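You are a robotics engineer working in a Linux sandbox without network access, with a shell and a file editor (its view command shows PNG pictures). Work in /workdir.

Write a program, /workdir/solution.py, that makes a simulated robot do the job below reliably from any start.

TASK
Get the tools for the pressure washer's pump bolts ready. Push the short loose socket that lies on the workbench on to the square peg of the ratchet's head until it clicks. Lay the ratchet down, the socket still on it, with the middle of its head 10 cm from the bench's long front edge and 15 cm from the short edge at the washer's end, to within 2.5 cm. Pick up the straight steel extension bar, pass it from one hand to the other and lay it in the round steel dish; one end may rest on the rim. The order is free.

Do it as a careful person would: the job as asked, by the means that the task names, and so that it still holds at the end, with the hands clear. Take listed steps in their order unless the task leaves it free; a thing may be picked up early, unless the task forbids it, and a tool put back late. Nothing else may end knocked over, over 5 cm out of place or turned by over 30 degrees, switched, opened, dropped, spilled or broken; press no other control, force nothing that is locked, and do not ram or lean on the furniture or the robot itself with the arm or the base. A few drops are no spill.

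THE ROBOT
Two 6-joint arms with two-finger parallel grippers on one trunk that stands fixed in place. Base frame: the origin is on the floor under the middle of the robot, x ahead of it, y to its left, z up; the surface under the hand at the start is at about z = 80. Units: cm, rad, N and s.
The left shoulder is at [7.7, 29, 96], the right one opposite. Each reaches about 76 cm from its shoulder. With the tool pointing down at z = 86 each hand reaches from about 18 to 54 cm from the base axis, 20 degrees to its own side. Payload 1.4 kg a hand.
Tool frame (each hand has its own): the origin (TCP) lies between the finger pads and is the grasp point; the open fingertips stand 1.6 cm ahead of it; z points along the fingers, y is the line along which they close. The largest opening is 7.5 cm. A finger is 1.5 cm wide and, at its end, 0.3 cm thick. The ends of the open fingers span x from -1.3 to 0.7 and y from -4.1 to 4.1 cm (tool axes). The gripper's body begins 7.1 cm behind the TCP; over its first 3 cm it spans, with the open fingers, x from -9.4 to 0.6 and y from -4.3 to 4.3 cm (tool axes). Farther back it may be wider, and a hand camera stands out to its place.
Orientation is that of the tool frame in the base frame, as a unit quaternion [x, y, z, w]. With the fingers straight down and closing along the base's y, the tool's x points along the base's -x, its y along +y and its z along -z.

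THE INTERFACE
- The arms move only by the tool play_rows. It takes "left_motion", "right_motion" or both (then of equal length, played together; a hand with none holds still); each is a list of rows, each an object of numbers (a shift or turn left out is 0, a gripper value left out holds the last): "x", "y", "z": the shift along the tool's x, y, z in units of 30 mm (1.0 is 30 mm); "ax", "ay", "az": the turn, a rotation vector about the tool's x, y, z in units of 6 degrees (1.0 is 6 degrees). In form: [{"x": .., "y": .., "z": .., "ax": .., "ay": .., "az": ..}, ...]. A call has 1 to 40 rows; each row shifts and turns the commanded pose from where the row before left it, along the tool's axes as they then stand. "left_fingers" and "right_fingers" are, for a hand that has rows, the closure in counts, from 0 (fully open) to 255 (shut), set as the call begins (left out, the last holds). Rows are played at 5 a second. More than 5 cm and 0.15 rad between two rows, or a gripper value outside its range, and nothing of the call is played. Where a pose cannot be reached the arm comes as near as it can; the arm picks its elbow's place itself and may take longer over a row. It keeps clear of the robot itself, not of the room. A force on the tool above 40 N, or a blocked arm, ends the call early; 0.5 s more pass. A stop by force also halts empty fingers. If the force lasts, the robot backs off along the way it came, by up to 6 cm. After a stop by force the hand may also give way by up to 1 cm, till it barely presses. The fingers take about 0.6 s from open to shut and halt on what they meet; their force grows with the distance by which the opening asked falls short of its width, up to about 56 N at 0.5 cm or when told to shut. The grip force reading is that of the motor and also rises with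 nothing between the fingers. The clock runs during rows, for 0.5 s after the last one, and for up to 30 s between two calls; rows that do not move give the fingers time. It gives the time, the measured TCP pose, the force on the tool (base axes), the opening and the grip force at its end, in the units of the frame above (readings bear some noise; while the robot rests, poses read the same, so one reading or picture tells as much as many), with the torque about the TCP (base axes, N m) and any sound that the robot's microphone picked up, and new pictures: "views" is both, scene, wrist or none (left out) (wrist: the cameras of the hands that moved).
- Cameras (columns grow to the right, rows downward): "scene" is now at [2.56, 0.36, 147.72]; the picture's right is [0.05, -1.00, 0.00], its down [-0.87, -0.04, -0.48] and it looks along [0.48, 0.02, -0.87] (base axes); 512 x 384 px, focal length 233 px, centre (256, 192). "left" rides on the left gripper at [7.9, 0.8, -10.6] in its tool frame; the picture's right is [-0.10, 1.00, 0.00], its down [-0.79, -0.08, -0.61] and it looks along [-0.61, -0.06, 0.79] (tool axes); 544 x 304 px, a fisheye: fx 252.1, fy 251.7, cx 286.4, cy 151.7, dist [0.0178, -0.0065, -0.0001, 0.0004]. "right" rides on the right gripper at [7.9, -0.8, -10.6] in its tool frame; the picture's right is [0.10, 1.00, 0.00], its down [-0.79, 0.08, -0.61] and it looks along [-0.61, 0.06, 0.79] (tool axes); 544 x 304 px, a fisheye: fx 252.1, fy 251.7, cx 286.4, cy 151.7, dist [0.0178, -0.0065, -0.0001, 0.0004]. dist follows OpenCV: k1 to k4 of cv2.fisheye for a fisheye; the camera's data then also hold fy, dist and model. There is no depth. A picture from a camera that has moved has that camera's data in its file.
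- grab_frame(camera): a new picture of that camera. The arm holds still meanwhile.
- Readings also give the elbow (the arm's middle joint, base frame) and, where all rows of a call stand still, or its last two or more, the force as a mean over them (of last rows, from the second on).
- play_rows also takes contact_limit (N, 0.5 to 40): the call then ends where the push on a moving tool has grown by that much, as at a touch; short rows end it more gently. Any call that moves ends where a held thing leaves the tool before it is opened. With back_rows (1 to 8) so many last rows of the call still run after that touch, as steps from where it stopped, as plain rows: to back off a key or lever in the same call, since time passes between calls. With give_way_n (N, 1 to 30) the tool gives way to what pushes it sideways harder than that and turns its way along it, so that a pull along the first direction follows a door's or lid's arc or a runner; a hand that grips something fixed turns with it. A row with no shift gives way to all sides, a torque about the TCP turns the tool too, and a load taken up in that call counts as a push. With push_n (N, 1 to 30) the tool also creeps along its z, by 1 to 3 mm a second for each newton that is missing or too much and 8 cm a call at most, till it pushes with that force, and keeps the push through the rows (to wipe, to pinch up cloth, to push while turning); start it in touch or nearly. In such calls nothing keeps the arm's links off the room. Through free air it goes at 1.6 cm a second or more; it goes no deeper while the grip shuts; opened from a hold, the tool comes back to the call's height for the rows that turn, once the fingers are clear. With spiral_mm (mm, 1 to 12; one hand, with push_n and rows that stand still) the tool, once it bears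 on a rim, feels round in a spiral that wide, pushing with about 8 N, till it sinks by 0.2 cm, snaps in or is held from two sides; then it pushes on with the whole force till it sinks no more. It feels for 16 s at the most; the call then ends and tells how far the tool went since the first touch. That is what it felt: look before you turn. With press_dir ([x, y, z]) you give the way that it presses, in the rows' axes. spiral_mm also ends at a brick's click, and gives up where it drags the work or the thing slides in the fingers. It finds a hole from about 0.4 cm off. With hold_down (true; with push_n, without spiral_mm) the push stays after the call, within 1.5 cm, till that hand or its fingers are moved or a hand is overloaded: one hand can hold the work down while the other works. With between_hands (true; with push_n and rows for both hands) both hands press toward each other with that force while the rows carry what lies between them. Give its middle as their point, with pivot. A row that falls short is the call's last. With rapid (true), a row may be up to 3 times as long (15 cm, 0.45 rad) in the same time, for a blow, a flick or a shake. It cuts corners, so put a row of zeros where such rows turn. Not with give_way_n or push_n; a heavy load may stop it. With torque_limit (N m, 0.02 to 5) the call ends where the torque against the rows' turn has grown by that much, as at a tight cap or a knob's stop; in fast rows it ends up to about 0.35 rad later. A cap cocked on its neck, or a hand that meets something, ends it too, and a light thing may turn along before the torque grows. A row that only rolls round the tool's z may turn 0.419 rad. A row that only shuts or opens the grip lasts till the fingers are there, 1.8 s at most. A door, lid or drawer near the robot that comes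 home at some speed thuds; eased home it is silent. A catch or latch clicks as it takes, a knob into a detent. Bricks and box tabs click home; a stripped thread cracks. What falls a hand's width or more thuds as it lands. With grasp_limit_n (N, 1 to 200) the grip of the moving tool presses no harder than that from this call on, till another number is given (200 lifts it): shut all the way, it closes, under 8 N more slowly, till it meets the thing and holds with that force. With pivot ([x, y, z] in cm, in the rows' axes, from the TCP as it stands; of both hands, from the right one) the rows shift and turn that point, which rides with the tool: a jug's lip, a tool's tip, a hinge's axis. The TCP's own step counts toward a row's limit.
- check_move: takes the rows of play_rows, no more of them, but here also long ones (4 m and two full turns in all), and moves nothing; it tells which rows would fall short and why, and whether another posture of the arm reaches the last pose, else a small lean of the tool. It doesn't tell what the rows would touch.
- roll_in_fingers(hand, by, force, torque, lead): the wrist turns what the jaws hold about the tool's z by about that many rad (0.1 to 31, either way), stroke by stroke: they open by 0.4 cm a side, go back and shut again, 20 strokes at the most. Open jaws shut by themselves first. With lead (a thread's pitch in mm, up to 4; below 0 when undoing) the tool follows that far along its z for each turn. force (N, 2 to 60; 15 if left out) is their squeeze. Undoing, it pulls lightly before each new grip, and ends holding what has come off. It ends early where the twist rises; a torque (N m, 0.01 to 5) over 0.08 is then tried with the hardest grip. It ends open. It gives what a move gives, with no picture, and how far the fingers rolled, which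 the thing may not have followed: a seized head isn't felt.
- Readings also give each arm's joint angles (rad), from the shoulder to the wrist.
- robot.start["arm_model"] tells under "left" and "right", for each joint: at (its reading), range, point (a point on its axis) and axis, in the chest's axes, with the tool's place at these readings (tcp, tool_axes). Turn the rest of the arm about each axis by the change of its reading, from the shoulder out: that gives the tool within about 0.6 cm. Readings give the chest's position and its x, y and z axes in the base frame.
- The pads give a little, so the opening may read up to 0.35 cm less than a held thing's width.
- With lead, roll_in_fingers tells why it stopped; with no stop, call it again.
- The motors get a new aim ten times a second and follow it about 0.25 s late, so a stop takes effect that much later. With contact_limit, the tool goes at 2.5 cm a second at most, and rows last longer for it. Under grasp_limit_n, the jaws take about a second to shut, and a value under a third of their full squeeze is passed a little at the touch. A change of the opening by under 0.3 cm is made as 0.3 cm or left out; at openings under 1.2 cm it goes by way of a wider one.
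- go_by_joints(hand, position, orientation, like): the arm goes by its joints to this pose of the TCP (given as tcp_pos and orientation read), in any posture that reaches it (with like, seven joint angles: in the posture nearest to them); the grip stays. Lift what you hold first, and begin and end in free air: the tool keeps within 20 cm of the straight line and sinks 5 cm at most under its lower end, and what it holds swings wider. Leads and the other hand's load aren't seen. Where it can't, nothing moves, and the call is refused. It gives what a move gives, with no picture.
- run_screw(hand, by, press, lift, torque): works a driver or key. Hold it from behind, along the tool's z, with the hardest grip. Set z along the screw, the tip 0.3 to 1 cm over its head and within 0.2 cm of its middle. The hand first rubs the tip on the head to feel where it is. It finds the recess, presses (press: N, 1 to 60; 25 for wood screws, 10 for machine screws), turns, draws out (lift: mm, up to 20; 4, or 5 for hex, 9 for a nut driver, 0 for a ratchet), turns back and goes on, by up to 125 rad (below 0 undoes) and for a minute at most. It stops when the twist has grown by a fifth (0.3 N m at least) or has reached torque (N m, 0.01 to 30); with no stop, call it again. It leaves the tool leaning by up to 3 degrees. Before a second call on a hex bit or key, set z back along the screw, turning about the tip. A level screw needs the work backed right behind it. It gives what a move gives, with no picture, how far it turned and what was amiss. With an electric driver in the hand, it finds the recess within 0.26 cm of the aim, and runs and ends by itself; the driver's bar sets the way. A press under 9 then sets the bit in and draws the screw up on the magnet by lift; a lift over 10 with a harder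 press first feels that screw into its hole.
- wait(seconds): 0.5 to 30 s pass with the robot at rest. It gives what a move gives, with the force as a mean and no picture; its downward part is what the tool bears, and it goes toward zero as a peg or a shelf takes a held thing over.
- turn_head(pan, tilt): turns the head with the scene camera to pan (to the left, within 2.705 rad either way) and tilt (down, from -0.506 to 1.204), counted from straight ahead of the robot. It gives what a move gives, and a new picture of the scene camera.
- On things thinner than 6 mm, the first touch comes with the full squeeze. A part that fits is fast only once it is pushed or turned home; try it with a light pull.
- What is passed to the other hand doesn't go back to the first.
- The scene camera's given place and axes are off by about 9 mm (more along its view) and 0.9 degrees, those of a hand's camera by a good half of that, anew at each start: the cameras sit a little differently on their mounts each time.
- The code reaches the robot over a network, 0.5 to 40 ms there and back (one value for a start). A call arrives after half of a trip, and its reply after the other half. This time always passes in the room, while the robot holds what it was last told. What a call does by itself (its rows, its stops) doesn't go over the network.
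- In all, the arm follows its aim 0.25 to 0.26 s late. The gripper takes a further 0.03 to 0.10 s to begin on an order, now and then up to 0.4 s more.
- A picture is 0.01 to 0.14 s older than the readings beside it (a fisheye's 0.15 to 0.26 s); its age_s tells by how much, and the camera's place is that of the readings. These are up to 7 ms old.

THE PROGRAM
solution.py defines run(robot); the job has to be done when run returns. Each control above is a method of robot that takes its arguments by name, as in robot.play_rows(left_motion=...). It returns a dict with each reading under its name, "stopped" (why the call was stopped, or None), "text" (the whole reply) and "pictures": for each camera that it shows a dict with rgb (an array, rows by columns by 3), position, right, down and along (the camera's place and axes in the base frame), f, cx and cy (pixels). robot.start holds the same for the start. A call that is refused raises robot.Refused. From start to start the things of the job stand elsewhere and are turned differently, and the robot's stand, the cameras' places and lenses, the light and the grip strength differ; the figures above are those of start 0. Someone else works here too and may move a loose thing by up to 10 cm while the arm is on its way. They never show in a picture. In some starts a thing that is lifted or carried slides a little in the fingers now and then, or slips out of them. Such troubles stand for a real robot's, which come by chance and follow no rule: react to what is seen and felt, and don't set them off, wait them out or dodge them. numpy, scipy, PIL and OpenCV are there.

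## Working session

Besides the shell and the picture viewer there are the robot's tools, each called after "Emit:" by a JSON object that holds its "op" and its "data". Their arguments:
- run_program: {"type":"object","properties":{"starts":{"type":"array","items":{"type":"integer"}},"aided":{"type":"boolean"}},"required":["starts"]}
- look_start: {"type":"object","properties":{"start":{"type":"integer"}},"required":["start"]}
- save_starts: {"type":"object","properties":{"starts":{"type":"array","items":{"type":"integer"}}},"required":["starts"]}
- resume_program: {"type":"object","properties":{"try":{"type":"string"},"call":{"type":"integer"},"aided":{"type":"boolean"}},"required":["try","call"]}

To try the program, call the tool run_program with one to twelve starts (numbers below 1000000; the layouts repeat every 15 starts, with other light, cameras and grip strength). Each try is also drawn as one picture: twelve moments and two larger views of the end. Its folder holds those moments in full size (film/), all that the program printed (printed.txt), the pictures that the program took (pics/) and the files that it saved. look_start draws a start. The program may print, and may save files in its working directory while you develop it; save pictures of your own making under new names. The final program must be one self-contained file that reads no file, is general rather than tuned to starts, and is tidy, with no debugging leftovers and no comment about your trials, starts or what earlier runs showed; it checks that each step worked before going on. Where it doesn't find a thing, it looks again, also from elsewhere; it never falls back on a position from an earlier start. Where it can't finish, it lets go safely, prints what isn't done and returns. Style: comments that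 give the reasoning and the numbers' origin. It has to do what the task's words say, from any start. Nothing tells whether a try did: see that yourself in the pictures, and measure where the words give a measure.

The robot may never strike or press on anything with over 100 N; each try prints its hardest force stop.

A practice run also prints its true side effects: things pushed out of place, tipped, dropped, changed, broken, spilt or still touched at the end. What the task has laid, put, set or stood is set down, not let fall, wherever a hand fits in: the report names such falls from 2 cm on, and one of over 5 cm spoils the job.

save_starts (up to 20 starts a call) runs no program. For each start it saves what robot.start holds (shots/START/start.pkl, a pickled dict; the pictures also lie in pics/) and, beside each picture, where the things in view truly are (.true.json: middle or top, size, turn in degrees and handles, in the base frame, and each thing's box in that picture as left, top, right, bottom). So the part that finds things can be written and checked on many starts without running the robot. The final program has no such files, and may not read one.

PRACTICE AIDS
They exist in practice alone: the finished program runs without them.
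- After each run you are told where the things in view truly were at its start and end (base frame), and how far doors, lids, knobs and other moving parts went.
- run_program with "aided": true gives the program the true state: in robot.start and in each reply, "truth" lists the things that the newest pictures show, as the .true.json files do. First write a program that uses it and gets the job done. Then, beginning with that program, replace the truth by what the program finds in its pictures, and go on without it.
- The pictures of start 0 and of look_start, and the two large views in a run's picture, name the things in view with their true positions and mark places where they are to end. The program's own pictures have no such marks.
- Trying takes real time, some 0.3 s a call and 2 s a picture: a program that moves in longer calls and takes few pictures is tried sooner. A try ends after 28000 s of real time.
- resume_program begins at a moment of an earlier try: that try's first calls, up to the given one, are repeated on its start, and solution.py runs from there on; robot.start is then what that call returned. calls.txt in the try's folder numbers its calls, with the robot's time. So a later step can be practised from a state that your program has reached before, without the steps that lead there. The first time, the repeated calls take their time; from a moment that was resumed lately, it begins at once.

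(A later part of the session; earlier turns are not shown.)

```bash
cd /workdir; wc -l src/*.py; cat src/e_handling.py
```

```text
  186 src/a_geometry.py
  369 src/b_survey.py
  285 src/c_things.py
  199 src/d_motion.py
  315 src/e_handling.py
  400 src/f_job.py
 1754 total


# ---------------------------------------------------------------- handling things

FREE_DEPTH = 27.0       # behind this the bench is taken up by the washer, its bolts and a spanner
SAFE_HEIGHT = 7.5       # well over the tallest loose thing, the socket on the ratchet (4.9 cm)


class OutOfReach(Setback):
    """None of the poses that would serve suits this hand."""


def gripper(gap):
    """Balls (x, y, z, radius) that stand for a gripper in its own frame, after the robot's
    description: its camera, its body's corners and its fingers."""
    paired = [(-8.4, 3.3, -8.1, 1), (-0.4, 3.3, -8.1, 1), (-8.4, 3.3, -14, 1),
              (-1.5, gap / 2 + 0.6, -2.5, 1), (0, gap / 2 + 0.15, 1.0, 0.6)]
    return np.array([(7.9, 0, -10.6, 4.5)]
                    + [(x, side * y, z, r) for x, y, z, r in paired for side in (-1, 1)])


def over_bench(point, axes, gap, margin):
    """The tool's pose with its z through the point and its lowest fingertip `margin` over the bench."""
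    corners = np.array([[x, side * (gap / 2 + 0.3), 1.6] for x in (-0.6, 0.6) for side in (-1, 1)])
    height = BENCH_Z + margin - (corners @ axes.T)[:, 2].min()
    return Pose(point + (height - point[2]) / axes[2, 2] * axes[:, 2], axes)


def facing(tool):
    """The level direction between a tool's pads, away from its camera."""
    return unit(np.cross(tool.R[:, 1], UP))


class Handler:
    """Finds, takes, carries and leaves things, keeping clear of the rest."""

    def __init__(self, body):
        self.body, self.arms, self.held = body, body.arms, body.held
        self.places = {}    # shape -> where it was last seen lying

    @property
    def bench(self):
        return self.body.survey.bench

    def load(self, hand):
        """Where the thing in this hand is."""
        return self.arms[hand].pose @ self.held[hand][1]

    def others(self, *shapes):
        """(shape, pose) of all things but these, whether they lie or are held."""
        held = [(shape, self.load(hand)) for hand, (shape, _) in self.held.items()]
        return [(shape, pose) for shape, pose in [*self.places.items(), *held] if shape not in shapes]

    # -------------------------------------------------------- keeping clear

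    def bulk(self, hand, tool, gap):
        """Centres and radii of balls for the gripper at this pose, and for its load's underside."""
        balls = gripper(gap)
        if hand in self.held:
            shape, in_hand = self.held[hand]
            balls = np.r_[balls, np.insert(in_hand.at(shape.filling), 3, 0.3, axis=1)]
        return tool.at(balls[:, :3]), balls[:, 3]

    def room(self, hand, tool, gap, aim=None):
        """How far gripper and load keep from the washer and from all things but the one aimed at.
        Below zero also where the camera, which hangs low on a slanted tool, meets the bench."""
        centres, radii = self.bulk(hand, tool, gap)
        on_bench = self.bench.frame.local(centres)
        if np.linalg.norm(np.maximum(on_bench[0] * [-1, 1, 1], 0)) < radii[0]:
            return -1.0
        least = (FREE_DEPTH - on_bench[:, 0] - radii)[:len(gripper(gap))].min()
        for shape, pose in self.others(aim, *self.held.get(hand, ())[:1]):
            offsets = pose.local(centres)[:, None] - shape.filling
            offsets[..., 2] = np.maximum(offsets[..., 2] - shape.top, 0)
            least = min(least, (np.linalg.norm(offsets, axis=-1).min(1) - radii).min())
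        return least

    def height(self, hand, tool):
        """How far the lowest part of gripper and load is over the bench."""
        centres, radii = self.bulk(hand, tool, FULL_GAP)
        return (centres[:, 2] - radii).min() - BENCH_Z

    def raised(self, hand, tool):
        return tool.shifted(max(0, SAFE_HEIGHT - self.height(hand, tool)) * UP)

    def over(self, hand, goal):
        """Goals that take the hand up, across all loose things, wherever they are, and down to this one."""
        return [self.body.within_reach(hand, self.raised(hand, pose))
                for pose in (self.arms[hand].pose, goal)
                if self.height(hand, pose) < SAFE_HEIGHT - 1] + [goal]

    def park(self, hand):
        if np.linalg.norm(self.arms[hand].pose.p - self.body.parking(hand).p) > 4:
            self.body.move(hand, *self.over(hand, self.body.parking(hand)), pace=3.0)

    def permitted(self, hand, tool):
        """The robot's own body lies low and near, so later corrections that way are allowed for."""
        return self.body.permitted(hand, tool.shifted(4 * UP), tool.shifted([-1.0, 0, -1.2]))

    def choose(self, hand, aim, choices, ease=0.2):
        """The first of these (tool pose, gap) that the arm has with ease and with half a
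        centimetre of room, or else the least strained."""
        arm = self.arms[hand]

        def merit(tool, gap):
            room = self.room(hand, tool, gap, aim)
            return min(1, room / 0.5, arm.ease(tool, tool.shifted(4 * UP)) / ease) if room > 0 else 0

        for value, (tool, gap) in sorted(((merit(*c), c) for c in choices), key=lambda r: -r[0]):
            if value > 0 and self.permitted(hand, tool):
                return tool, gap
        raise OutOfReach(f"the {hand} hand cannot get at the {aim.name}")

    # -------------------------------------------------------- looking

    def finder(self, views, shape, hands=()):
        """Looks for this shape with the other things, and these hands, blanked."""
        hulls = [pose.at(other.hull) for other, pose in self.others(shape)]
        for hand in hands:
            centres, radii = self.bulk(hand, self.arms[hand].pose, self.arms[hand].gap)
            hulls.append(np.concatenate([centres + radii[:, None] * way
                                         for way in np.r_[np.eye(3), -np.eye(3)]]))
        return Finder(views, self.bench, hulls)

    def working_area(self):
        """Cells of the bench's free half within 66 cm of a shoulder: no grip reaches farther."""
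        away = [np.linalg.norm((COARSE.points - arm.points[0])[..., :2], axis=-1)
                for arm in self.arms.values()]
        depth = self.bench.frame.local(COARSE.points)[..., 0]
        return self.bench.covers(COARSE.points, 0.0) & (depth < FREE_DEPTH) & (np.min(away, 0) < 66)

    def take_stock(self, views, shapes):
        """Finds these things. The larger must come first, as the smaller fit into their parts."""
        self.places.clear()
        for shape in shapes:
            pose, score = self.finder(views, shape).search(shape, self.working_area())
            note("stock", shape.name, pose.p, heading(pose.R[:, 0]), score)
            if score > shape.least:
                self.places[shape] = pose

    def vantage(self, hand, point, distance):
        """A pose from which the point is seen from above, just clear of the fingertips."""
        arm = self.arms[hand]
        way = level(0.7 * heading(point - arm.points[0]))
        for slant in (10, 20, 30, 40):
            axes = slanted(way, slant)
            tool = self.raised(hand, Pose(point - axes @ [3.7 - 0.4 * distance, 0, distance], axes))
            lacking = max(0, 1.5 - self.room(hand, tool, arm.gap))
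            if not lacking and arm.ease(tool) > 0.2:
                break
        return self.body.within_reach(hand, tool.shifted(-lacking * self.bench.frame.R[:, 0]))

    def locate(self, hand, shape):
        """Looks at a thing from close by. One that has been moved, by 10 cm at most, is
        followed; if it is not seen, the hand looks again from farther off."""
        distance = 5 + shape.radius
        for _ in range(4):
            if shape not in self.places or distance > 20 + shape.radius:
                break
            last = self.places[shape].p
            view = self.body.look(hand, *self.over(hand, self.vantage(hand, last, distance)))
            near = np.linalg.norm(COARSE.points - last, axis=-1) < 13
            pose, score = self.finder([view], shape, [OTHER[hand]]).search(shape, near & self.working_area())
            note("locate", shape.name, pose.p, heading(pose.R[:, 0]), score, truth(shape.name))
            if score < shape.least:
                distance += 8
                continue
            self.places[shape], distance = pose, 5 + shape.radius
            if np.linalg.norm(pose.p - last) < 2.5:
                return pose
        raise Setback(f"the {shape.name} is not to be seen")

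    # -------------------------------------------------------- taking

    def holds(self, hand, shape):
        """The pads give, so the opening reads up to 0.35 cm under the width; beside the
        spot aimed at, handle and bar are up to 0.6 cm thicker."""
        return -0.4 < self.arms[hand].gap - shape.width < 0.7

    def take(self, hand, shape, grips, ease=0.2, bearing=0.0):
        """Takes a thing by the best of grips(its pose). With `bearing` (cm) the fingertips
        bear on the bench while they shut."""
        for _ in range(3):
            grip, gap = self.choose(hand, shape, grips(self.locate(hand, shape)), ease)
            grip = self.last_look(hand, shape, grip)
            if grip and self.grasp(hand, shape, grip, gap, bearing):
                return
        raise Setback(f"the {hand} hand keeps missing the {shape.name}")

    def last_look(self, hand, shape, grip):
        """The grip as corrected from just above it; None if the thing is no longer there."""
        place = self.places[shape]
        # From under 8 cm the camera would see the bench at too flat an angle.
        rise = max(3.0, BENCH_Z + 8 - grip.at(self.arms[hand].camera.p)[2])
        while rise < SAFE_HEIGHT and self.room(hand, grip.shifted(rise * UP), FULL_GAP, shape) < 1:
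            rise += 1
        view = self.body.look(hand, *self.over(hand, grip.shifted(rise * UP)))
        # A long thing is seen along its length, so only its place across is well measured.
        seen, score = self.finder([view], shape).refine(shape, place, lengthwise=not shape.turns)
        shift = place.R @ ((place.local(grip.p) - seen.local(grip.p)) * [not shape.turns, 1, 0])
        note("last look", shape.name, "rise", rise, "shift", shift, score, truth(shape.name))
        if score < 0.7 * shape.least or np.linalg.norm(shift) > 1.5:
            return None
        self.places[shape] = place.shifted(shift)
        return grip.shifted(shift)

    def grasp(self, hand, shape, grip, gap, bearing):
        body, arm = self.body, self.arms[hand]
        body.fingers(hand, gap, rows=2)
        body.move(hand, grip.shifted(0.5 * UP), pace=1.0)
        body.settle(hand, grip)
        if bearing:
            body.press(hand, arm.pose_at(arm.aim).shifted(-bearing * UP))
        body.fingers(hand, 0, rows=6)
        note("grasped", arm.gap, arm.pose.p - grip.p, truth(shape.name))
        if not self.holds(hand, shape):
            self.let_go(hand, gap)
            return False
        # The pads have drawn the gripped spot to their middle and a long thing into line.
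        # From here on a thing's x runs the way the tool faces.
        place, tool, way = self.places.pop(shape), arm.pose, facing(arm.pose)
        along = place.local(tool.p)[0] * shape.turns
        spot = place.at([along, 0, 0])
        spot -= np.cross(UP, way) * tool.local(spot + shape.height * UP)[1]
        middle = spot - way * along * np.sign(way @ place.R[:, 0])
        if bearing:     # the bench has set the tool's height, whatever the pressed arm reads
            middle[2] += tool.p[2] - grip.p[2]
        self.held[hand] = shape, tool.inverse() @ Pose(middle, about(UP, heading(way)))
        return True

    # -------------------------------------------------------- carrying and leaving

    def lift(self, hand, by):
        """A load stretches the soft arm before it leaves the bench, so the rise is checked."""
        arm = self.arms[hand]
        goal = arm.pose.shifted(by * UP)
        self.body.press(hand, goal, pace=1.0)
        self.body.settle(hand, goal, tolerance=0.6, tries=3)
        arm.absorb_lag()

    def carry(self, hand, goal):
        """Brings a load over the goal, no higher than the things on the way call for:
        from so low a slip does no harm."""
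        arm = self.arms[hand]
        for rise in (1.5, 3.0, 4.5, 6.0, 7.5):
            start, end = arm.pose.shifted(rise * UP), goal.shifted(rise * UP)
            step = start.step_to(end)
            if all(self.room(hand, start.nudged(share * step), arm.gap) > 0.7
                   for share in np.linspace(0, 1, 15)):
                break
        note("carry", hand, "rise", rise)
        self.lift(hand, rise)
        self.body.move(hand, end, pace=1.0)

    def free_goals(self, hand, attitude, wish, margin):
        """Tool poses that leave the load on the bench, lying as `attitude` does about the
        origin, with this much room; those nearest to the wished spot first."""
        arm, (shape, in_hand) = self.arms[hand], self.held[hand]
        spots = [self.bench.place(depth, width)
                 for depth in np.arange(5, 20, 1.5) for width in np.arange(13, 60, 1.5)]
        for spot in sorted(spots, key=lambda spot: np.linalg.norm((spot - wish) * [1.5, 1, 0])):
            place = attitude.shifted(spot)
            goal = place @ in_hand.inverse()
            if (self.bench.covers(place.at(shape.filling), 0.5).all()
                    and self.room(hand, goal, arm.gap + 1.5) > margin
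                    and arm.ease(goal, goal.shifted(3 * UP)) > 0.1):
                yield goal

    def set_down(self, hand, goal, sink):
        """Lowers the tool to the goal, and its command `sink` cm on, so that the load is borne."""
        arm = self.arms[hand]
        self.body.move(hand, goal.shifted(1.0 * UP), pace=1.0)
        self.body.settle(hand, goal.shifted(1.0 * UP), tolerance=0.3, tries=2)
        # Unloaded, the soft arm also creeps outward; each stage takes back what the last one added.
        for drop in (1.0 + sink / 2, sink / 2):
            aside = (goal.p - arm.pose.p) * [1, 1, 0]
            self.body.press(hand, arm.pose_at(arm.aim).shifted(aside - drop * UP))
        note("set down", hand, arm.pose.p - goal.p, arm.force)

    def let_go(self, hand, gap, backward=1.0):
        """Opens just enough, draws the fingers out up and backward, and only then opens fully."""
        body, arm = self.body, self.arms[hand]
        self.held.pop(hand, None)
        body.fingers(hand, gap, rows=5)
        arm.absorb_lag()
        start = arm.pose
        away = unit(UP - backward * start.R[:, 2])
        body.move(hand, start.shifted(2 * away), body.within_reach(hand, start.shifted(5 * away)),
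                  pace=1.0)
        body.fingers(hand, FULL_GAP, rows=2)

    def lay(self, hand, goal):
        """Carries the load to the goal and leaves it there."""
        self.carry(hand, goal)
        self.set_down(hand, goal, 1.0)
        shape, place = self.held[hand][0], self.load(hand)
        self.places[shape] = Pose([*place.p[:2], BENCH_Z], about(UP, heading(place.R[:, 0])))
        self.let_go(hand, shape.width + 1.7)

    def put_down(self, hand, wish):
        """Leaves the load on a free spot, facing into the bench or along it, whichever is less
        of a turn; where there is none, straight below."""
        arm = self.arms[hand]
        attitudes = [Pose(np.zeros(3), self.bench.frame.R @ about(UP, -SIDE[hand] * yaw)) for yaw in (0, 78)]
        attitudes.sort(key=lambda attitude: angle_between(attitude.R[:, 0], facing(arm.pose)))
        goals = (goal for attitude in attitudes for goal in self.free_goals(hand, attitude, wish, 3.0)
                 if self.permitted(hand, goal))
        self.lay(hand, next(goals, arm.pose.shifted(-self.height(hand, arm.pose) * UP)))

    def clear_hand(self, hand):
        if hand in self.held:
            self.put_down(hand, self.load(hand).p + 6 * SIDE[hand] * self.bench.frame.R[:, 1])
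        elif self.arms[hand].gap < FULL_GAP - 0.2:
            self.let_go(hand, min(FULL_GAP, self.arms[hand].gap + 1.7))
        self.park(hand)
```

```bash
cd /workdir; cat src/f_job.py
```

```text
# ---------------------------------------------------------------- socket and ratchet

class RatchetWork(Handler):
    """The left hand holds the ratchet down on the bench, the right hand brings the socket."""

    # Where the socket is led on the peg's top, one spot after the other (in the head's axes).
    # They spread most along y, the line of sight, where the pictures tell least.
    SEEK = [(0, 0.04), (0, -0.06), (0, 0.16), (0.09, 0.05), (-0.09, 0.05), (0, 0.28), (0, -0.18)]

    def head(self):
        return HEAD.resting(self.load("left"))

    def note_head(self, head):
        self.held["left"] = RATCHET, self.arms["left"].pose.inverse() @ HEAD.carrier(head)

    def socket_at(self, head, foot, twist=0.0):
        """The right tool's pose with the socket's foot at this point of the head, square to the peg."""
        return head @ Pose(foot, about(UP, 90 + twist)) @ self.held["right"][1].inverse()

    def take_socket(self, turned):
        """Takes it by its upper half, which leaves its foot free. Its square hole is hidden, and
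        is first taken to stand square to the bench, else `turned` from that (degrees)."""
        def grips(place):
            return [(Pose(place.p + 2.45 * UP, slanted(self.bench.frame.R @ level(yaw + turned), slant)), 4.0)
                    for yaw in (0, 90, -90) for slant in range(0, 36, 4)]

        self.take("right", SOCKET, grips, ease=0.1)
        view = self.body.look("right")
        # The flat pads set it straight one way; the other way it stands as it stood.
        foot = view.tool.local([*view.tool.at(self.held["right"][1].p)[:2], BENCH_Z]) * [1, 0, 1]
        self.held["right"] = SOCKET, Pose(foot, axes_from(view.tool.R[2] * [1, 0, 1], [0, 1, 0]))
        self.sight_socket(view)

    def sight_socket(self, view):
        """Notes where the socket sits between the pads, as it may have slid."""
        seen, score = fit_socket(view, view.tool @ self.held["right"][1])
        note("socket in hand", self.held["right"][1].p, (view.tool.inverse() @ seen).p, score)
        if score > 0.5:
            self.held["right"] = SOCKET, view.tool.inverse() @ seen

    def hold_socket_aside(self):
        """It waits just over the bench, out of the left hand's way."""
        attitude = Pose(np.zeros(3), self.load("right").R)
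        for goal in self.free_goals("right", attitude, self.bench.place(7, 40), 2.5):
            return self.carry("right", goal)
        raise Setback("there is no room for the socket to wait")

    def take_ratchet(self):
        """Takes it by the neck, far enough from the peg for the other gripper to pass. The tool
        is tilted much as the ratchet lies, so that the pads meet the neck's flats."""
        def grips(place):
            neck = place.at([NECK_TO_PEG - 8.3, 0, NECK_HEIGHT])
            return [(over_bench(neck, slanted(about(UP, askew) @ place.R[:, 0], 37, tilt), gap, 0.15), gap)
                    for askew, gap in ((0, 2.8), (15, 3.4), (-15, 3.4)) for tilt in (14, 22, 30, 5, -5)]

        self.take("left", RATCHET, grips)
        # It rolls back by some 5 degrees as the fingers take it up.
        self.note_head(HEAD.resting(self.load("left"), HEAD.ROLL - 5))

    def hold_head_ready(self):
        """Presses the ratchet on the bench, which then backs the push, where both hands work
        with ease. The peg leans toward the robot, as the right wrist can hardly point straight down."""
        axes = self.bench.frame.R @ about(UP, -78)
        attitude = HEAD.carrier(HEAD.resting(Pose(-NECK_TO_PEG * axes[:, 0], axes), 12))
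        for goal in self.free_goals("left", attitude, self.bench.place(8, 31), 3.0):
            head = HEAD.resting(goal @ self.held["left"][1])
            if min(self.arms["left"].ease(goal), self.arms["right"].ease(self.socket_at(head, [0, 0, 3]))) > 0.2:
                self.carry("left", goal)
                return self.set_down("left", goal, 2.2)
        raise Setback("there is no room to work on the ratchet")

    def find_head(self):
        """Measures the head in two pictures from the hand that holds the socket."""
        body, head, views = self.body, self.head(), []
        self.lift("right", 3.0)
        for spot, yaw, pitch in (([2, 0, 6], 35, 15), ([1.5, 0, 6.5], 12, 8)):
            axes = lean("right", yaw, pitch)
            tool = body.within_reach("right", Pose(head.p - axes @ spot, axes))
            views.append(body.look("right", tool, pace=1.5))
        # Pressed on the bench the ratchet lies level, and the left hand's pads set its heading.
        # It may have lain flat on its back instead of rolled, so that is tried too.
        along = about(UP, heading(facing(self.arms["left"].pose)))
        roll = np.degrees(np.arcsin(head.R[2, 1]))
        fits = [HEAD.fit(Pose([*head.p[:2], BENCH_Z + HEAD.HEIGHT], along @ about([1, 0, 0], start)),
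                         views, [0.1, 0.1, 0, 3, 0], 1.2) for start in (roll, 3.0)]
        found, score = max(fits, key=lambda fit: fit[1])
        note("head", head.p, roll, [(f.p, round(s, 2), round(np.degrees(np.arcsin(f.R[2, 1])), 1)) for f, s in fits],
             heading(found.R[:, 0]), truth("ratchet"))
        if score < 0.85:    # of 2, half for the edges and half for the screws
            raise Setback("the ratchet's head is not where the left hand should hold it")
        self.note_head(found)
        return found

    def land_socket(self, head, twist):
        """Sets the socket lightly on the peg's top. Gives the head as seen from there, and where
        the socket's foot is commanded to be, in the axes of the head as it was before."""
        body, arm, top = self.body, self.arms["right"], HEAD.PEG_TOP
        hover = self.socket_at(head, [*self.SEEK[0], top + 0.6], twist)
        body.move("right", hover.shifted(head.R[:, 2]), hover, pace=0.8)
        body.settle("right", hover, tries=2)
        view = body.photograph("right")
        self.sight_socket(view)
        frame, _ = HEAD.follow(head, view)
        lag = (arm.pose_at(arm.aim) @ self.held["right"][1]).p - self.load("right").p
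        command = np.minimum(lag @ frame.R, [np.inf, np.inf, 0]) + [*self.SEEK[0], top - 1.1]
        view = body.photograph("right", self.socket_at(frame, command, twist), pace=0.3, touching=True)
        # The touch tells the peg's height better than the pictures do. The head is moved along
        # the line of sight, so as to stay where it is seen.
        rise = np.clip(frame.local(self.load("right").p)[2] - top, -0.15, 0.8)
        sight = frame.p - view.pose.p
        note("landed", rise, frame.p, "lag", lag @ frame.R)
        return frame, frame.shifted(sight * rise / (sight @ frame.R[:, 2])), command + 0.3 * UP, view

    def seek_hole(self, head, twist):
        """Slides the socket over the peg's top, by what the camera sees, till it drops in.
        Gives the head's pose then, or None.

        The hole catches only within half a millimetre, finer than the arm can be placed. So the
        command is drawn aside step by step, like a leash. Twisting to and fro meanwhile keeps the
        socket from sticking and jumping, and takes its square through the peg's."""
        body, arm, spots, before = self.body, self.arms["right"], list(self.SEEK), None
        frame, head, command, view = self.land_socket(head, twist)
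        for _ in range(24):
            head, dark = HEAD.follow(head, view)
            foot = head.local(self.load("right").p)
            note("slide", command, "foot", foot, "dark", dark, "to", spots[0], "F", arm.force, truth("socket")[:1])
            dropped = foot[2] < HEAD.PEG_TOP - 0.17
            caught = np.linalg.norm(command[:2] - foot[:2]) > 1.3     # 4 N have not moved it
            if dropped or caught:
                return head if np.linalg.norm(foot[:2]) < 0.5 else None
            if np.linalg.norm(spots[0] - foot[:2]) < 0.06:
                spots.pop(0)
                if not spots:
                    break
            miss = spots[0] - foot[:2]
            stuck = before is None or np.linalg.norm(foot - before) < 0.04
            command[:2] += unit(miss) * min(3 * np.linalg.norm(miss), 0.35 if stuck else 0.2)
            command[2] += np.clip(0.08 * (arm.force @ head.R[:, 2] - 3), -0.2, 0.2)   # 3 N slide best
            before = foot
            wiggle = [self.socket_at(frame, command, twist + by) for by in (6, -6, 6, -6, 0)]
            view = body.photograph("right", *wiggle, pace=4.5, touching=True)
        return None

    def push_home(self, head):
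        """Pushes along the peg, harder as long as the socket is well on it. True at the click."""
        body, arm = self.body, self.arms["right"]
        body.heard = ""
        body.press("right", arm.pose.shifted(-1.0 * head.R[:, 2]))
        way = (-self.held["right"][1].R[:, 2]).tolist()
        for force in (10, 20, 25, 30):
            body.rest("right", 15, push_n=force, press_dir=way)
            # Under 10 N the arm's give alone reads as 0.3 to 0.4 cm.
            sunk = HEAD.PEG_TOP - head.local(self.load("right").p)[2]
            note("push", force, sunk, arm.force, truth("socket", "ratchet"))
            if "snap" in body.heard or sunk < 0.5:
                break
        body.rest("right", 20, push_n=1, press_dir=way)
        arm.aim = arm.q
        return "snap" in body.heard

    def fit_socket_on(self, turned):
        """True if the socket has clicked on. Both hands still hold."""
        self.take_socket(turned)
        self.hold_socket_aside()
        self.take_ratchet()
        self.hold_head_ready()
        for twist in (0, 0, -9, 9):     # with the wiggle, as far as the grippers let each other
            head = self.seek_hole(self.find_head(), twist)
            if head and self.push_home(head):
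                return True
        return False

    def lay_ratchet(self):
        """The handle points at the bench's corner: only so is all of it on the bench."""
        lying = Pose(BENCH_Z * UP, self.bench.frame.R @ about(UP, -60))
        self.arms["left"].absorb_lag()
        self.lay("left", lying.shifted(self.way_to_place(lying)) @ self.held["left"][1].inverse())

    def way_to_place(self, ratchet):
        """From the middle of the head to where the task wants it."""
        return (self.bench.place(10, 15) - HEAD.resting(ratchet).at(HEAD.MIDDLE)) * [1, 1, 0]

    def ratchet_in_place(self):
        """Of the task's 2.5 cm, one is left for the error of the measurement."""
        way = self.way_to_place(self.locate("left", RATCHET))
        note("laid", way, truth("socket", "ratchet"))
        return np.linalg.norm(way) < 1.5


# ---------------------------------------------------------------- extension bar

class BarWork(Handler):
    """The dish stands on the right arm's side, so the left hand takes the bar and passes it on."""

    def take_bar(self, hand):
        """Takes it by the half nearer to the shoulder. Where the reach is short the hand comes
        flatter and askew, and the shutting fingers swing the light bar into line."""
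        shoulder = self.arms[hand].points[0]

        def grips(place):
            along = place.R[:, 0] * np.sign(place.R[:, 0] @ (place.p - shoulder))
            point = place.p - 4.4 * along + BAR_AXIS * UP
            outward = np.sign(np.cross(along, point - shoulder)[2])
            angles = [(slant, askew) for slant in range(25, 56, 5) for askew in range(0, 36, 5)]
            for slant, askew in sorted(angles, key=lambda a: a[1] + 0.5 * abs(a[0] - 31)):
                gap = 2.8 + askew / 25
                yield over_bench(point, slanted(about(UP, outward * askew) @ along, slant), gap, 0.1), gap

        self.take(hand, BAR, grips, bearing=0.6)
        note("bar grip: slant", angle_between(self.arms[hand].pose.R[:, 2], -UP), heading(facing(self.arms[hand].pose)), self.held[hand][1].inverse().p)

    def fetch_bar(self):
        """Gets the bar into the left hand; if it lies too far, the right one first lays it nearer."""
        try:
            self.take_bar("left")
        except OutOfReach:
            self.park("left")
            self.take_bar("right")
            self.put_down("right", self.bench.place(9, 34))
            self.park("right")
            self.take_bar("left")

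    def sight_bar(self, hand):
        """Notes from the head's camera how the bar sits in the hand: it may have slid or tipped."""
        tool = self.arms[hand].pose
        seen, score = fit_held_bar(self.body.overview(), self.load(hand), tool)
        note("bar sighted", self.load(hand).at([0, 0, BAR_AXIS]), self.load(hand).R[:, 0], "->", seen.at([0, 0, BAR_AXIS]), seen.R[:, 0], score, truth("ext"))
        if score > 0.3:
            self.held[hand] = BAR, tool.inverse() @ seen

    def receiving(self, left):
        """The right tool's grip on the bar that the left one holds from this pose: on the plain
        shaft, and so flat that the grippers' bodies stay half a centimetre apart."""
        bar = left @ self.held["left"][1]
        balls = gripper(0)
        front = (bar.local(left.at(balls[:, :3]))[:, 0] + balls[:, 3]).max()
        return bar @ Pose([max(2.0, front + 1.1), 0, BAR_AXIS], slanted(np.array([-1.0, 0, 0]), 50))

    def offer_bar(self):
        """Holds the bar out along the bench, as low as both hands have room for."""
        way = -self.bench.frame.R[:, 1]
        axes = about(way, 10) @ about(UP, heading(way))     # leant, to spare the wrists
        for height in np.arange(6, 14, 1.5):
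            for depth, width in ((8, 32), (8, 36), (5, 32), (5, 36), (11, 28), (5, 28)):
                left = Pose(self.bench.place(depth, width, height), axes) @ self.held["left"][1].inverse()
                if all(self.room(hand, tool, 4.5, BAR) > 3 and self.height(hand, tool) > 2
                       and self.arms[hand].ease(tool) > 0.2
                       for hand, tool in (("left", left), ("right", self.receiving(left)))):
                    note("offer", depth, width, height)
                    self.lift("left", 2.5)
                    return self.body.move("left", *self.over("left", left), pace=1.2)
        raise Setback("there is no room to pass the bar")

    def pass_bar(self):
        body, left, right = self.body, self.arms["left"], self.arms["right"]
        self.offer_bar()
        for lower in (0.0, 1.0, -1.0):      # its height is what the head's camera tells least
            self.sight_bar("left")
            grip = self.receiving(left.pose).shifted(-lower * UP)
            body.look("right", *self.over("right", grip.shifted(-6 * grip.R[:, 2])))
            body.fingers("right", 4.5, rows=2)
            body.move("right", grip, pace=1.0)
            body.settle("right", grip)
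            body.fingers("right", 0, rows=6)
            note("both", right.gap, left.gap, right.force, left.force, self.load("left").local(right.pose.p), truth("ext"))
            if self.holds("right", BAR):
                bar = grip.inverse() @ self.load("left") @ Pose(np.zeros(3), about(UP, 180))
                self.held["right"] = BAR, bar.shifted(-lower * grip.R[2])
                return self.let_go("left", 4.5)
            self.let_go("right", 4.5)
            self.park("right")
        raise Setback("the right hand keeps missing the bar")

    def lay_bar(self):
        """The bar is longer than the dish's floor. It goes in as it will rest, its far end on the
        floor and its near end on the rim, and without pressing, which would tip the light dish."""
        arm, dish = self.arms["right"], self.locate("right", DISH)
        slope = np.degrees(np.arctan2(DISH_HEIGHT - DISH_FLOOR, DISH_RADIUS + BAR_TIP_IN_DISH))

        def goal_for(yaw):
            axes = about(UP, yaw) @ about([0, 1, 0], slope)
            tip = dish.p + BAR_TIP_IN_DISH * level(yaw) + (DISH_FLOOR + BAR_AXIS) * UP
            return Pose(tip - axes @ [BAR_LENGTH / 2, 0, BAR_AXIS], axes) @ self.held["right"][1].inverse()

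        yaw = 0.5 * heading(dish.p - arm.points[0])
        goal, gap = self.choose("right", DISH, [(goal_for(yaw + by), 2.4) for by in (0, 20, -20, 40, -40, 70)])
        note("dish goal", goal.p, arm.ease(goal))
        self.body.move("right", self.raised("right", goal), pace=1.5)
        self.set_down("right", goal, 0.4)
        note(truth("ext", "steel"))
        self.let_go("right", gap, backward=0.0)

    def bar_lies_in_dish(self):
        dish = self.locate("right", DISH)
        score = bar_in_dish(self.body.survey.views[-1], dish)
        note("in dish", score, truth("ext", "steel"))
        self.park("right")
        return score > 0.35


# ---------------------------------------------------------------- the job

class Job(RatchetWork, BarWork):
    # Shifts of the cameras' stations, so that each new round looks from elsewhere.
    SHIFTS = np.array([(0, 0, 0), (3, 5, 0), (1, -5, -1)], float)

    def __init__(self, robot):
        super().__init__(Body(robot))
        self.socket_on = self.ratchet_laid = self.bar_passed = self.bar_laid = False
        self.misfits = 0    # grips with which the socket did not go on

    def get_bearings(self, round_):
        self.body.calibrate(self.SHIFTS[round_])
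        self.take_stock(self.body.survey.views, (DISH, RATCHET, BAR, SOCKET))

    def look_round(self, round_):
        """After a setback nothing is taken to lie where it did."""
        body, shift = self.body, self.SHIFTS[round_ % len(self.SHIFTS)]
        views = [view for hand in HANDS for view in body.tour(hand, body.CALIBRATION[::2], shift, body.look)]
        loose = [DISH, RATCHET] + [BAR] * (not self.bar_laid) + [SOCKET] * (not self.socket_on)
        self.take_stock(views + [body.overview()], loose)

    def ready_ratchet(self, round_):
        self.ratchet_laid = False
        if round_:
            self.look_round(round_)
        if not self.socket_on:
            # Each grip covers 30 of the square's 90 degrees.
            self.socket_on = self.fit_socket_on(turned=30 if self.misfits >= 2 else 0)
            if not self.socket_on:
                self.misfits += 1
                raise Setback("the socket does not go on to the peg")
            self.let_go("right", 3.5)
            self.park("right")
            self.lay_ratchet()
        elif not self.ratchet_in_place():
            self.take_ratchet()
            self.lay_ratchet()
        else:
            self.ratchet_laid = True
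            return
        self.ratchet_laid = self.ratchet_in_place()
        if not self.ratchet_laid:
            raise Setback("the ratchet lies off its place")

    def ready_bar(self, round_):
        if round_:
            self.look_round(round_)
        if not self.bar_passed:
            self.fetch_bar()
            self.pass_bar()
            self.bar_passed = True
            self.park("left")
            self.sight_bar("right")
        elif BAR in self.places:
            self.take_bar("right")      # once passed, it does not go back to the left hand
            self.lift("right", 2.5)
        if "right" in self.held:
            self.lay_bar()
        self.bar_laid = self.bar_lies_in_dish()
        if not self.bar_laid:
            raise Setback("the bar is not to be seen in the dish")

    def clear_hands(self):
        """The right hand goes first, as it may be holding the socket over the ratchet."""
        for hand in ("right", "left"):
            for _ in range(3):
                if self.survives(self.clear_hand, hand):
                    break

    def survives(self, step, *arguments):
        try:
            step(*arguments)
            return True
        except (Setback, self.body.robot.Refused) as trouble:
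            print(f"Setback: {trouble}.")
            return False

    def attempt(self, step, rounds):
        for round_ in range(rounds):
            if self.survives(step, round_):
                return True
            self.clear_hands()
        return False

    def do(self):
        if self.attempt(self.get_bearings, len(self.SHIFTS)):
            self.attempt(self.ready_ratchet, 6)
            self.attempt(self.ready_bar, 5)
            if self.ratchet_laid:       # someone may have moved it since
                self.attempt(self.ready_ratchet, 3)
            self.clear_hands()
        parts = {"push the socket on to the ratchet": self.socket_on,
                 "lay the ratchet in its place": self.ratchet_laid,
                 "pass the extension bar from hand to hand": self.bar_passed,
                 "lay the extension bar in the dish": self.bar_laid}
        undone = [part for part, done in parts.items() if not done]
        print("Not done: " + "; ".join(undone) + "." if undone else "The job is done.")
```

```bash
cd /workdir; cat src/a_geometry.py src/d_motion.py
```

```text
import cv2
import numpy as np
from scipy.spatial.transform import Rotation

BENCH_Z = 80.0          # height of the bench top, from the robot's description
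UP = np.array([0.0, 0.0, 1.0])
FINGERS_DOWN = np.diag([-1.0, 1.0, -1.0])
FULL_GAP = 7.5
HANDS = ("left", "right")
OTHER = {"left": "right", "right": "left"}
SIDE = {"left": 1.0, "right": -1.0}     # sign of y on each arm's own side


class Setback(Exception):
    """A step did not work out; whoever can try it another way catches this."""


# ---------------------------------------------------------------- geometry

def unit(v):
    v = np.asarray(v, float)
    return v / np.linalg.norm(v, axis=-1, keepdims=True)


def turn(vector):
    """Rotation matrix of a rotation vector (rad)."""
    angle = np.linalg.norm(vector)
    if angle < 1e-12:
        return np.eye(3)
    x, y, z = np.asarray(vector) / angle
    k = np.array([[0, -z, y], [z, 0, -x], [-y, x, 0]])
    return np.eye(3) + np.sin(angle) * k + (1 - np.cos(angle)) * k @ k


def about(axis, degrees):
    return turn(unit(axis) * np.radians(degrees))


def turn_vector(matrix):
    return Rotation.from_matrix(matrix).as_rotvec()


def level(degrees):
    """Level unit vector, counted from the base's x toward its y."""
    return np.array([np.cos(np.radians(degrees)), np.sin(np.radians(degrees)), 0.0])


def heading(v):
    return np.degrees(np.arctan2(v[1], v[0]))


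def angle_between(a, b):
    return np.degrees(np.arccos(np.clip(unit(a) @ unit(b), -1, 1)))


class Pose:
    """A place p and axes R (as columns)."""

    def __init__(self, p, R=np.eye(3)):
        self.p, self.R = np.array(p, float), np.array(R, float)

    def __matmul__(self, other):
        return Pose(self.p + self.R @ other.p, self.R @ other.R)

    def inverse(self):
        return Pose(-self.R.T @ self.p, self.R.T)

    def at(self, points):
        return self.p + np.asarray(points, float) @ self.R.T

    def local(self, points):
        return (np.asarray(points, float) - self.p) @ self.R

    def shifted(self, by):
        return Pose(self.p + by, self.R)

    def nudged(self, step):
        """Shifted by step[:3] and turned about its own place by step[3:], in base axes."""
        return Pose(self.p + step[:3], turn(step[3:]) @ self.R)

    def step_to(self, other):
        return np.r_[other.p - self.p, turn_vector(other.R @ self.R.T)]


def axes_from(z, y):
    """Right-handed axes with this z, and y as near to the given one as can be."""
    z = unit(z)
    y = unit(y - z * (np.asarray(y) @ z))
    return np.column_stack([np.cross(y, z), y, z])


def camera_pose(picture):
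    axes = np.column_stack([picture["right"], picture["down"], picture["along"]])
    return Pose(picture["position"], Rotation.from_matrix(axes).as_matrix())


# ---------------------------------------------------------------- arms

class Arm:
    """Kinematics of one arm. The links stand at the read angles plus `offsets`, and the
    camera sits `mount` away from where it is told to be; Survey estimates both."""

    JOINTS = [0, 1, 3, 4, 5, 6]     # the third of the seven readings is a dummy
    # How far friction alone keeps each joint from its command (measured in free air).
    FRICTION = np.radians([0.25, 0.75, 0.5, 0.4, 0.4, 0.45])

    def __init__(self, name, start):
        model = start["arm_model"][name]
        chest = Pose(start["chest position"], np.array(start["chest axes"]).T)
        self.name = name
        self.home = np.array(model["at"])[self.JOINTS]
        self.limits = np.array(model["range"])[self.JOINTS]
        self.points = chest.at(np.array(model["point"])[self.JOINTS])
        self.axes = unit(np.array(model["axis"])[self.JOINTS] @ chest.R.T)
        tool_axes = Rotation.from_matrix(chest.R @ np.array(model["tool_axes"]).T).as_matrix()
        self.tool = Pose(chest.at(model["tcp"]), tool_axes)
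        read = Pose(start[name + "_tcp_pos"],
                    Rotation.from_quat(start[name + "_orientation"]).as_matrix())
        self.seat = read.inverse() @ camera_pose(start["pictures"][name])
        self.offsets = np.zeros(6)
        self.mount = np.zeros(6)
        self.take(start)
        self.aim = self.q       # the commanded angles, which the rows count from

    def take(self, reply):
        self.q = np.array(reply[self.name + "_joint angles"])[self.JOINTS]
        self.gap = reply[self.name + "_finger_gap"]
        self.force = np.array(reply[self.name + "_contact_force"])

    def chain(self, q):
        """Tool pose at these angles, and a point and the direction of each joint's axis."""
        carried, points, axes = Pose(np.zeros(3)), [], []
        for point, axis, angle in zip(self.points, self.axes, q - self.home):
            points.append(carried.at(point))
            axes.append(carried.R @ axis)
            R = turn(axis * angle)
            carried = carried @ Pose(point - R @ point, R)
        return carried @ self.tool, np.array(points), np.array(axes)

    def pose_at(self, q):
        """Where the tool truly is when these angles are read."""
        return self.chain(q + self.offsets)[0]

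    @property
    def pose(self):
        return self.pose_at(self.q)

    @property
    def camera(self):
        """The camera's true pose in the tool frame."""
        return self.seat.nudged(self.mount)

    def absorb_lag(self):
        """In free air, lag beyond friction is the sag of a load. Counting the command from
        where the arm hangs makes later moves allow for it."""
        self.aim = self.q + np.clip(self.aim - self.q, -self.FRICTION, self.FRICTION)

    def solve(self, pose, seed):
        """Angles to be read when the tool truly has this pose; None if out of reach."""
        q = seed.copy()
        low, high = self.limits[:, 0] + 0.02, self.limits[:, 1] - 0.02
        weights = np.array([1, 1, 1, 20, 20, 20])   # a turn counts as over a hand's length
        for _ in range(40):
            now, points, axes = self.chain(q + self.offsets)
            miss = now.step_to(pose) * weights
            if np.linalg.norm(miss) < 0.005:
                return q
            jac = np.vstack([np.cross(axes, now.p - points).T, axes.T]) * weights[:, None]
            step = np.linalg.solve(jac.T @ jac + 0.3 * np.eye(6), jac.T @ miss)
            q, before = np.clip(q + step / max(1, np.abs(step).max() / 0.4), low, high), q
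            if np.abs(q - before).max() < 1e-5:
                break
        return None

    def ease(self, *poses):
        """How far (rad) the postures for these poses keep from the joints' ends; -1 if out of reach."""
        q, least = self.home, np.inf
        for pose in poses:
            q = self.solve(pose, q)
            if q is None:
                return -1.0
            room = np.minimum(q - self.limits[:, 0], self.limits[:, 1] - q)
            room[2] = (q[2] - 0.45) / 2     # the elbow: near straight, the arm is soft and inexact
            room[3] *= 2                    # the wrist's pitch works near its end in all downward poses
            least = min(least, room.min())
        return least


# ---------------------------------------------------------------- moving

def lean(hand, yaw=0.0, pitch=0.0, roll=0.0):
    """Tool axes: turned inward by yaw, then leant so that the fingers point ahead by pitch
    and toward the other arm by roll (degrees)."""
    side = SIDE[hand]
    return (about([1, 0, 0], -side * roll) @ about([0, 1, 0], -pitch)
            @ about(UP, -side * yaw) @ FINGERS_DOWN)


def slanted(way, slant, tilt=0.0):
    """Tool axes with the fingers closing across the level direction `way`: they point along it
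    by `slant` from straight down (the camera trails), and are tilted about it (degrees)."""
    z = np.sin(np.radians(slant)) * way - np.cos(np.radians(slant)) * UP
    return about(way, tilt) @ axes_from(z, np.cross(UP, way))


class Body:
    """The robot's controls, in true poses."""

    def __init__(self, robot):
        self.robot = robot
        self.arms = {hand: Arm(hand, robot.start) for hand in HANDS}
        self.reply = robot.start
        self.survey = None
        self.held = {}      # hand -> (shape, its pose in the tool frame)
        self.heard = ""

    def take(self, reply):
        self.reply = reply
        self.heard += reply.get("heard", "")
        for arm in self.arms.values():
            arm.take(reply)
        return reply

    def check_holds(self):
        """The thinnest part that is ever held, the bar's square, keeps the jaws 0.6 cm apart."""
        lost = [(hand, self.held.pop(hand)[0]) for hand in list(self.held) if self.arms[hand].gap < 0.45]
        for hand, shape in lost:
            raise Setback(f"the {shape.name} has slipped from the {hand} hand")

    def route(self, hand, goals, pace):
        """Joint angles along straight lines through the goals, `pace` cm (or a twentieth of
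        that in rad) apart, slowing at the end so that the soft arm does not overshoot."""
        arm = self.arms[hand]
        q, angles = arm.aim, []
        start = arm.pose_at(q)
        for goal in goals:
            step = start.step_to(goal)
            span = max(np.linalg.norm(step[:3]), 20 * np.linalg.norm(step[3:]))
            shares = np.linspace(0, 1, int(span / pace) + 2)[1:]
            if goal is goals[-1] and span > pace / 2:
                shares = np.r_[shares[:-1], 1 - shares[0] * np.array([0.45, 0.12, 0])]
            for share in shares:
                pose = start.nudged(share * step)
                found = arm.solve(pose, q)
                if found is None and share == 1:
                    raise Setback(f"the {hand} hand cannot reach {pose.p.round(1)}")
                if found is not None:
                    q = found
                    angles.append(q)
            start = goal
        return angles

    def rows(self, hand, angles):
        """Rows, in their units of 3 cm and 6 degrees, from the command through these angles."""
        arm = self.arms[hand]
        poses = [arm.chain(q)[0] for q in [arm.aim, *angles]]
        steps = [before.inverse() @ after for before, after in zip(poses, poses[1:])]
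        return [dict(zip(("x", "y", "z", "ax", "ay", "az"),
                         np.r_[step.p / 3, np.degrees(turn_vector(step.R)) / 6].tolist()))
                for step in steps]

    def permitted(self, hand, *goals):
        """Whether the robot, which keeps clear of its own body, would follow through these goals."""
        arm = self.arms[hand]
        angles = [arm.solve(goal, arm.aim) for goal in goals]
        if any(q is None for q in angles):
            return False
        reply = self.robot.check_move(**{hand + "_motion": self.rows(hand, angles)})
        return "fall short" not in reply["text"]

    def play(self, routes, **options):
        """Plays the routes of one or both hands. True if nothing stopped them."""
        length = max(len(angles) for angles in routes.values())
        for first in range(0, length, 40):
            parts = {hand: [angles[min(k, len(angles) - 1)] for k in range(first, min(first + 40, length))]
                     for hand, angles in routes.items()}
            rows = {hand + "_motion": self.rows(hand, part) for hand, part in parts.items()}
            reply = self.take(self.robot.play_rows(**rows, **options))
            # After a stop, or a pose out of reach, the rows count from where the tool is.
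            short = [hand for hand in routes
                     if reply["stopped"] or f"{hand} hand out of reach" in reply["text"]]
            for hand, part in parts.items():
                self.arms[hand].aim = self.arms[hand].q if hand in short else part[-1]
            self.check_holds()
            if short:
                return False
        return True

    def press(self, hand, *goals, pace=0.5, **options):
        """A move that may end in touch: the soft arm presses by 3 to 4 N for each cm it falls short."""
        return self.play({hand: self.route(hand, goals, pace)}, **options)

    def move(self, hand, *goals, pace=2.5, **options):
        """A move through free air."""
        self.press(hand, *goals, pace=pace, **options)
        self.arms[hand].absorb_lag()
        if np.linalg.norm(self.arms[hand].pose.p - goals[-1].p) > 3.5:
            raise Setback(f"the {hand} hand was held up on its way")

    def rest(self, hand, rows=2, **options):
        return self.play({hand: [self.arms[hand].aim] * rows}, **options)

    def settle(self, hand, goal, tolerance=0.15, tries=4):
        """Friction leaves the tool millimetres off its command, so the miss is added to it."""
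        arm = self.arms[hand]
        for _ in range(tries):
            miss = arm.pose.step_to(goal)
            if np.linalg.norm(miss[:3]) < tolerance and np.linalg.norm(miss[3:]) < 0.015:
                break
            self.press(hand, arm.pose_at(arm.aim).nudged(0.8 * miss), pace=2.0)
        return np.linalg.norm(arm.pose.p - goal.p)

    def fingers(self, hand, gap, rows=4, **options):
        counts = int(round(255 * (1 - gap / FULL_GAP)))
        self.rest(hand, rows, **{hand + "_fingers": counts}, **options)

    def pictured(self, hand):
        """The picture that came with the last reply."""
        view = View(self.reply["pictures"][hand], self.arms[hand])
        if self.survey.clear:
            view.clear = self.survey.clear[view.arm][int(view.gap < FULL_GAP - 0.2)]
        return view

    def photograph(self, hand, *goals, pace=2.5, touching=False):
        """Moves, and takes a picture after a rest, as it may be 0.26 s old."""
        arm = self.arms[hand]
        angles = self.route(hand, goals, pace) or [arm.aim]
        if not self.play({hand: angles + angles[-1:] * 2}, views="wrist"):
            self.rest(hand, views="wrist")
        if goals and not touching:
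            arm.absorb_lag()
        return self.pictured(hand)

    def look(self, hand, *goals, pace=2.5):
        view = self.photograph(hand, *goals, pace=pace)
        self.survey.add(view)
        return view

    def overview(self):
        """A new picture from the head, which stays as it was calibrated."""
        view = View(self.robot.grab_frame(camera="scene")["pictures"]["scene"])
        view.pose = self.survey.scene.pose
        return view

    def parking(self, hand):
        """Out to the side, where the arm hides nothing from the head's camera."""
        return Pose([24, 40 * SIDE[hand], 100], FINGERS_DOWN)

    # TCP behind the bench's front edge, to the arm's own side, above the bench; yaw, pitch, roll.
    # They vary every joint, look at the bench's near half and keep 15 cm short of the washer.
    CALIBRATION = [(2, 14, 17, 0, -8, 0), (8, 6, 12, -25, 12, 15), (6, 0, 18, 30, 10, 20),
                   (10, 8, 11, 85, 25, 0), (2, -6, 12, 60, -5, 25), (0, 18, 10, 70, 0, -8)]

    def within_reach(self, hand, pose):
        """The pose, drawn toward the shoulder as far as that eases a strained arm."""
        arm = self.arms[hand]
        inward = unit((arm.points[0] - pose.p) * [1, 1, 0])
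        return max((pose.shifted(by * inward) for by in np.arange(0, 19, 1.5)),
                   key=lambda nearer: min(arm.ease(nearer), 0.15))

    def tour(self, hand, stations, shift, take_picture):
        """Pictures from stations like those above, shifted to give another angle each time."""
        front, views = self.survey.bench.place(0, 27)[0], []
        for depth, out, height, *angles in stations:
            pose = Pose([front + depth, SIDE[hand] * out, BENCH_Z + height], lean(hand, *angles))
            pose = self.within_reach(hand, pose.shifted(shift))
            if self.arms[hand].ease(pose) > 0.05:
                views.append(take_picture(hand, pose, pace=3.0))
        self.move(hand, self.parking(hand), pace=3.0)
        return views

    def calibrate(self, shift):
        for arm in self.arms.values():
            arm.offsets, arm.mount = np.zeros(6), np.zeros(6)
        self.play({hand: self.route(hand, [self.parking(hand)], 3.0) for hand in HANDS})
        reply = self.take(self.robot.turn_head(pan=shift[1] / 30, tilt=1.0))
        self.survey = Survey(self.arms, View(reply["pictures"]["scene"]))
        tours = [self.tour(hand, self.CALIBRATION, shift, self.photograph) for hand in HANDS]
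        self.survey.calibrate(tours[0] + tours[1])
        note("calibrated", [[v.tied for v in views] for views in tours], self.survey.bench.clarity)
        # Three well tied pictures fix an arm's offsets; a true edge is a step of 0.15 or more.
        if min(sum(view.tied > 40 for view in views) for views in tours) < 3:
            raise Setback("the hands' pictures do not match the head's")
        if self.survey.bench.clarity < 0.08:
            raise Setback("the bench's corner is not to be seen")
```

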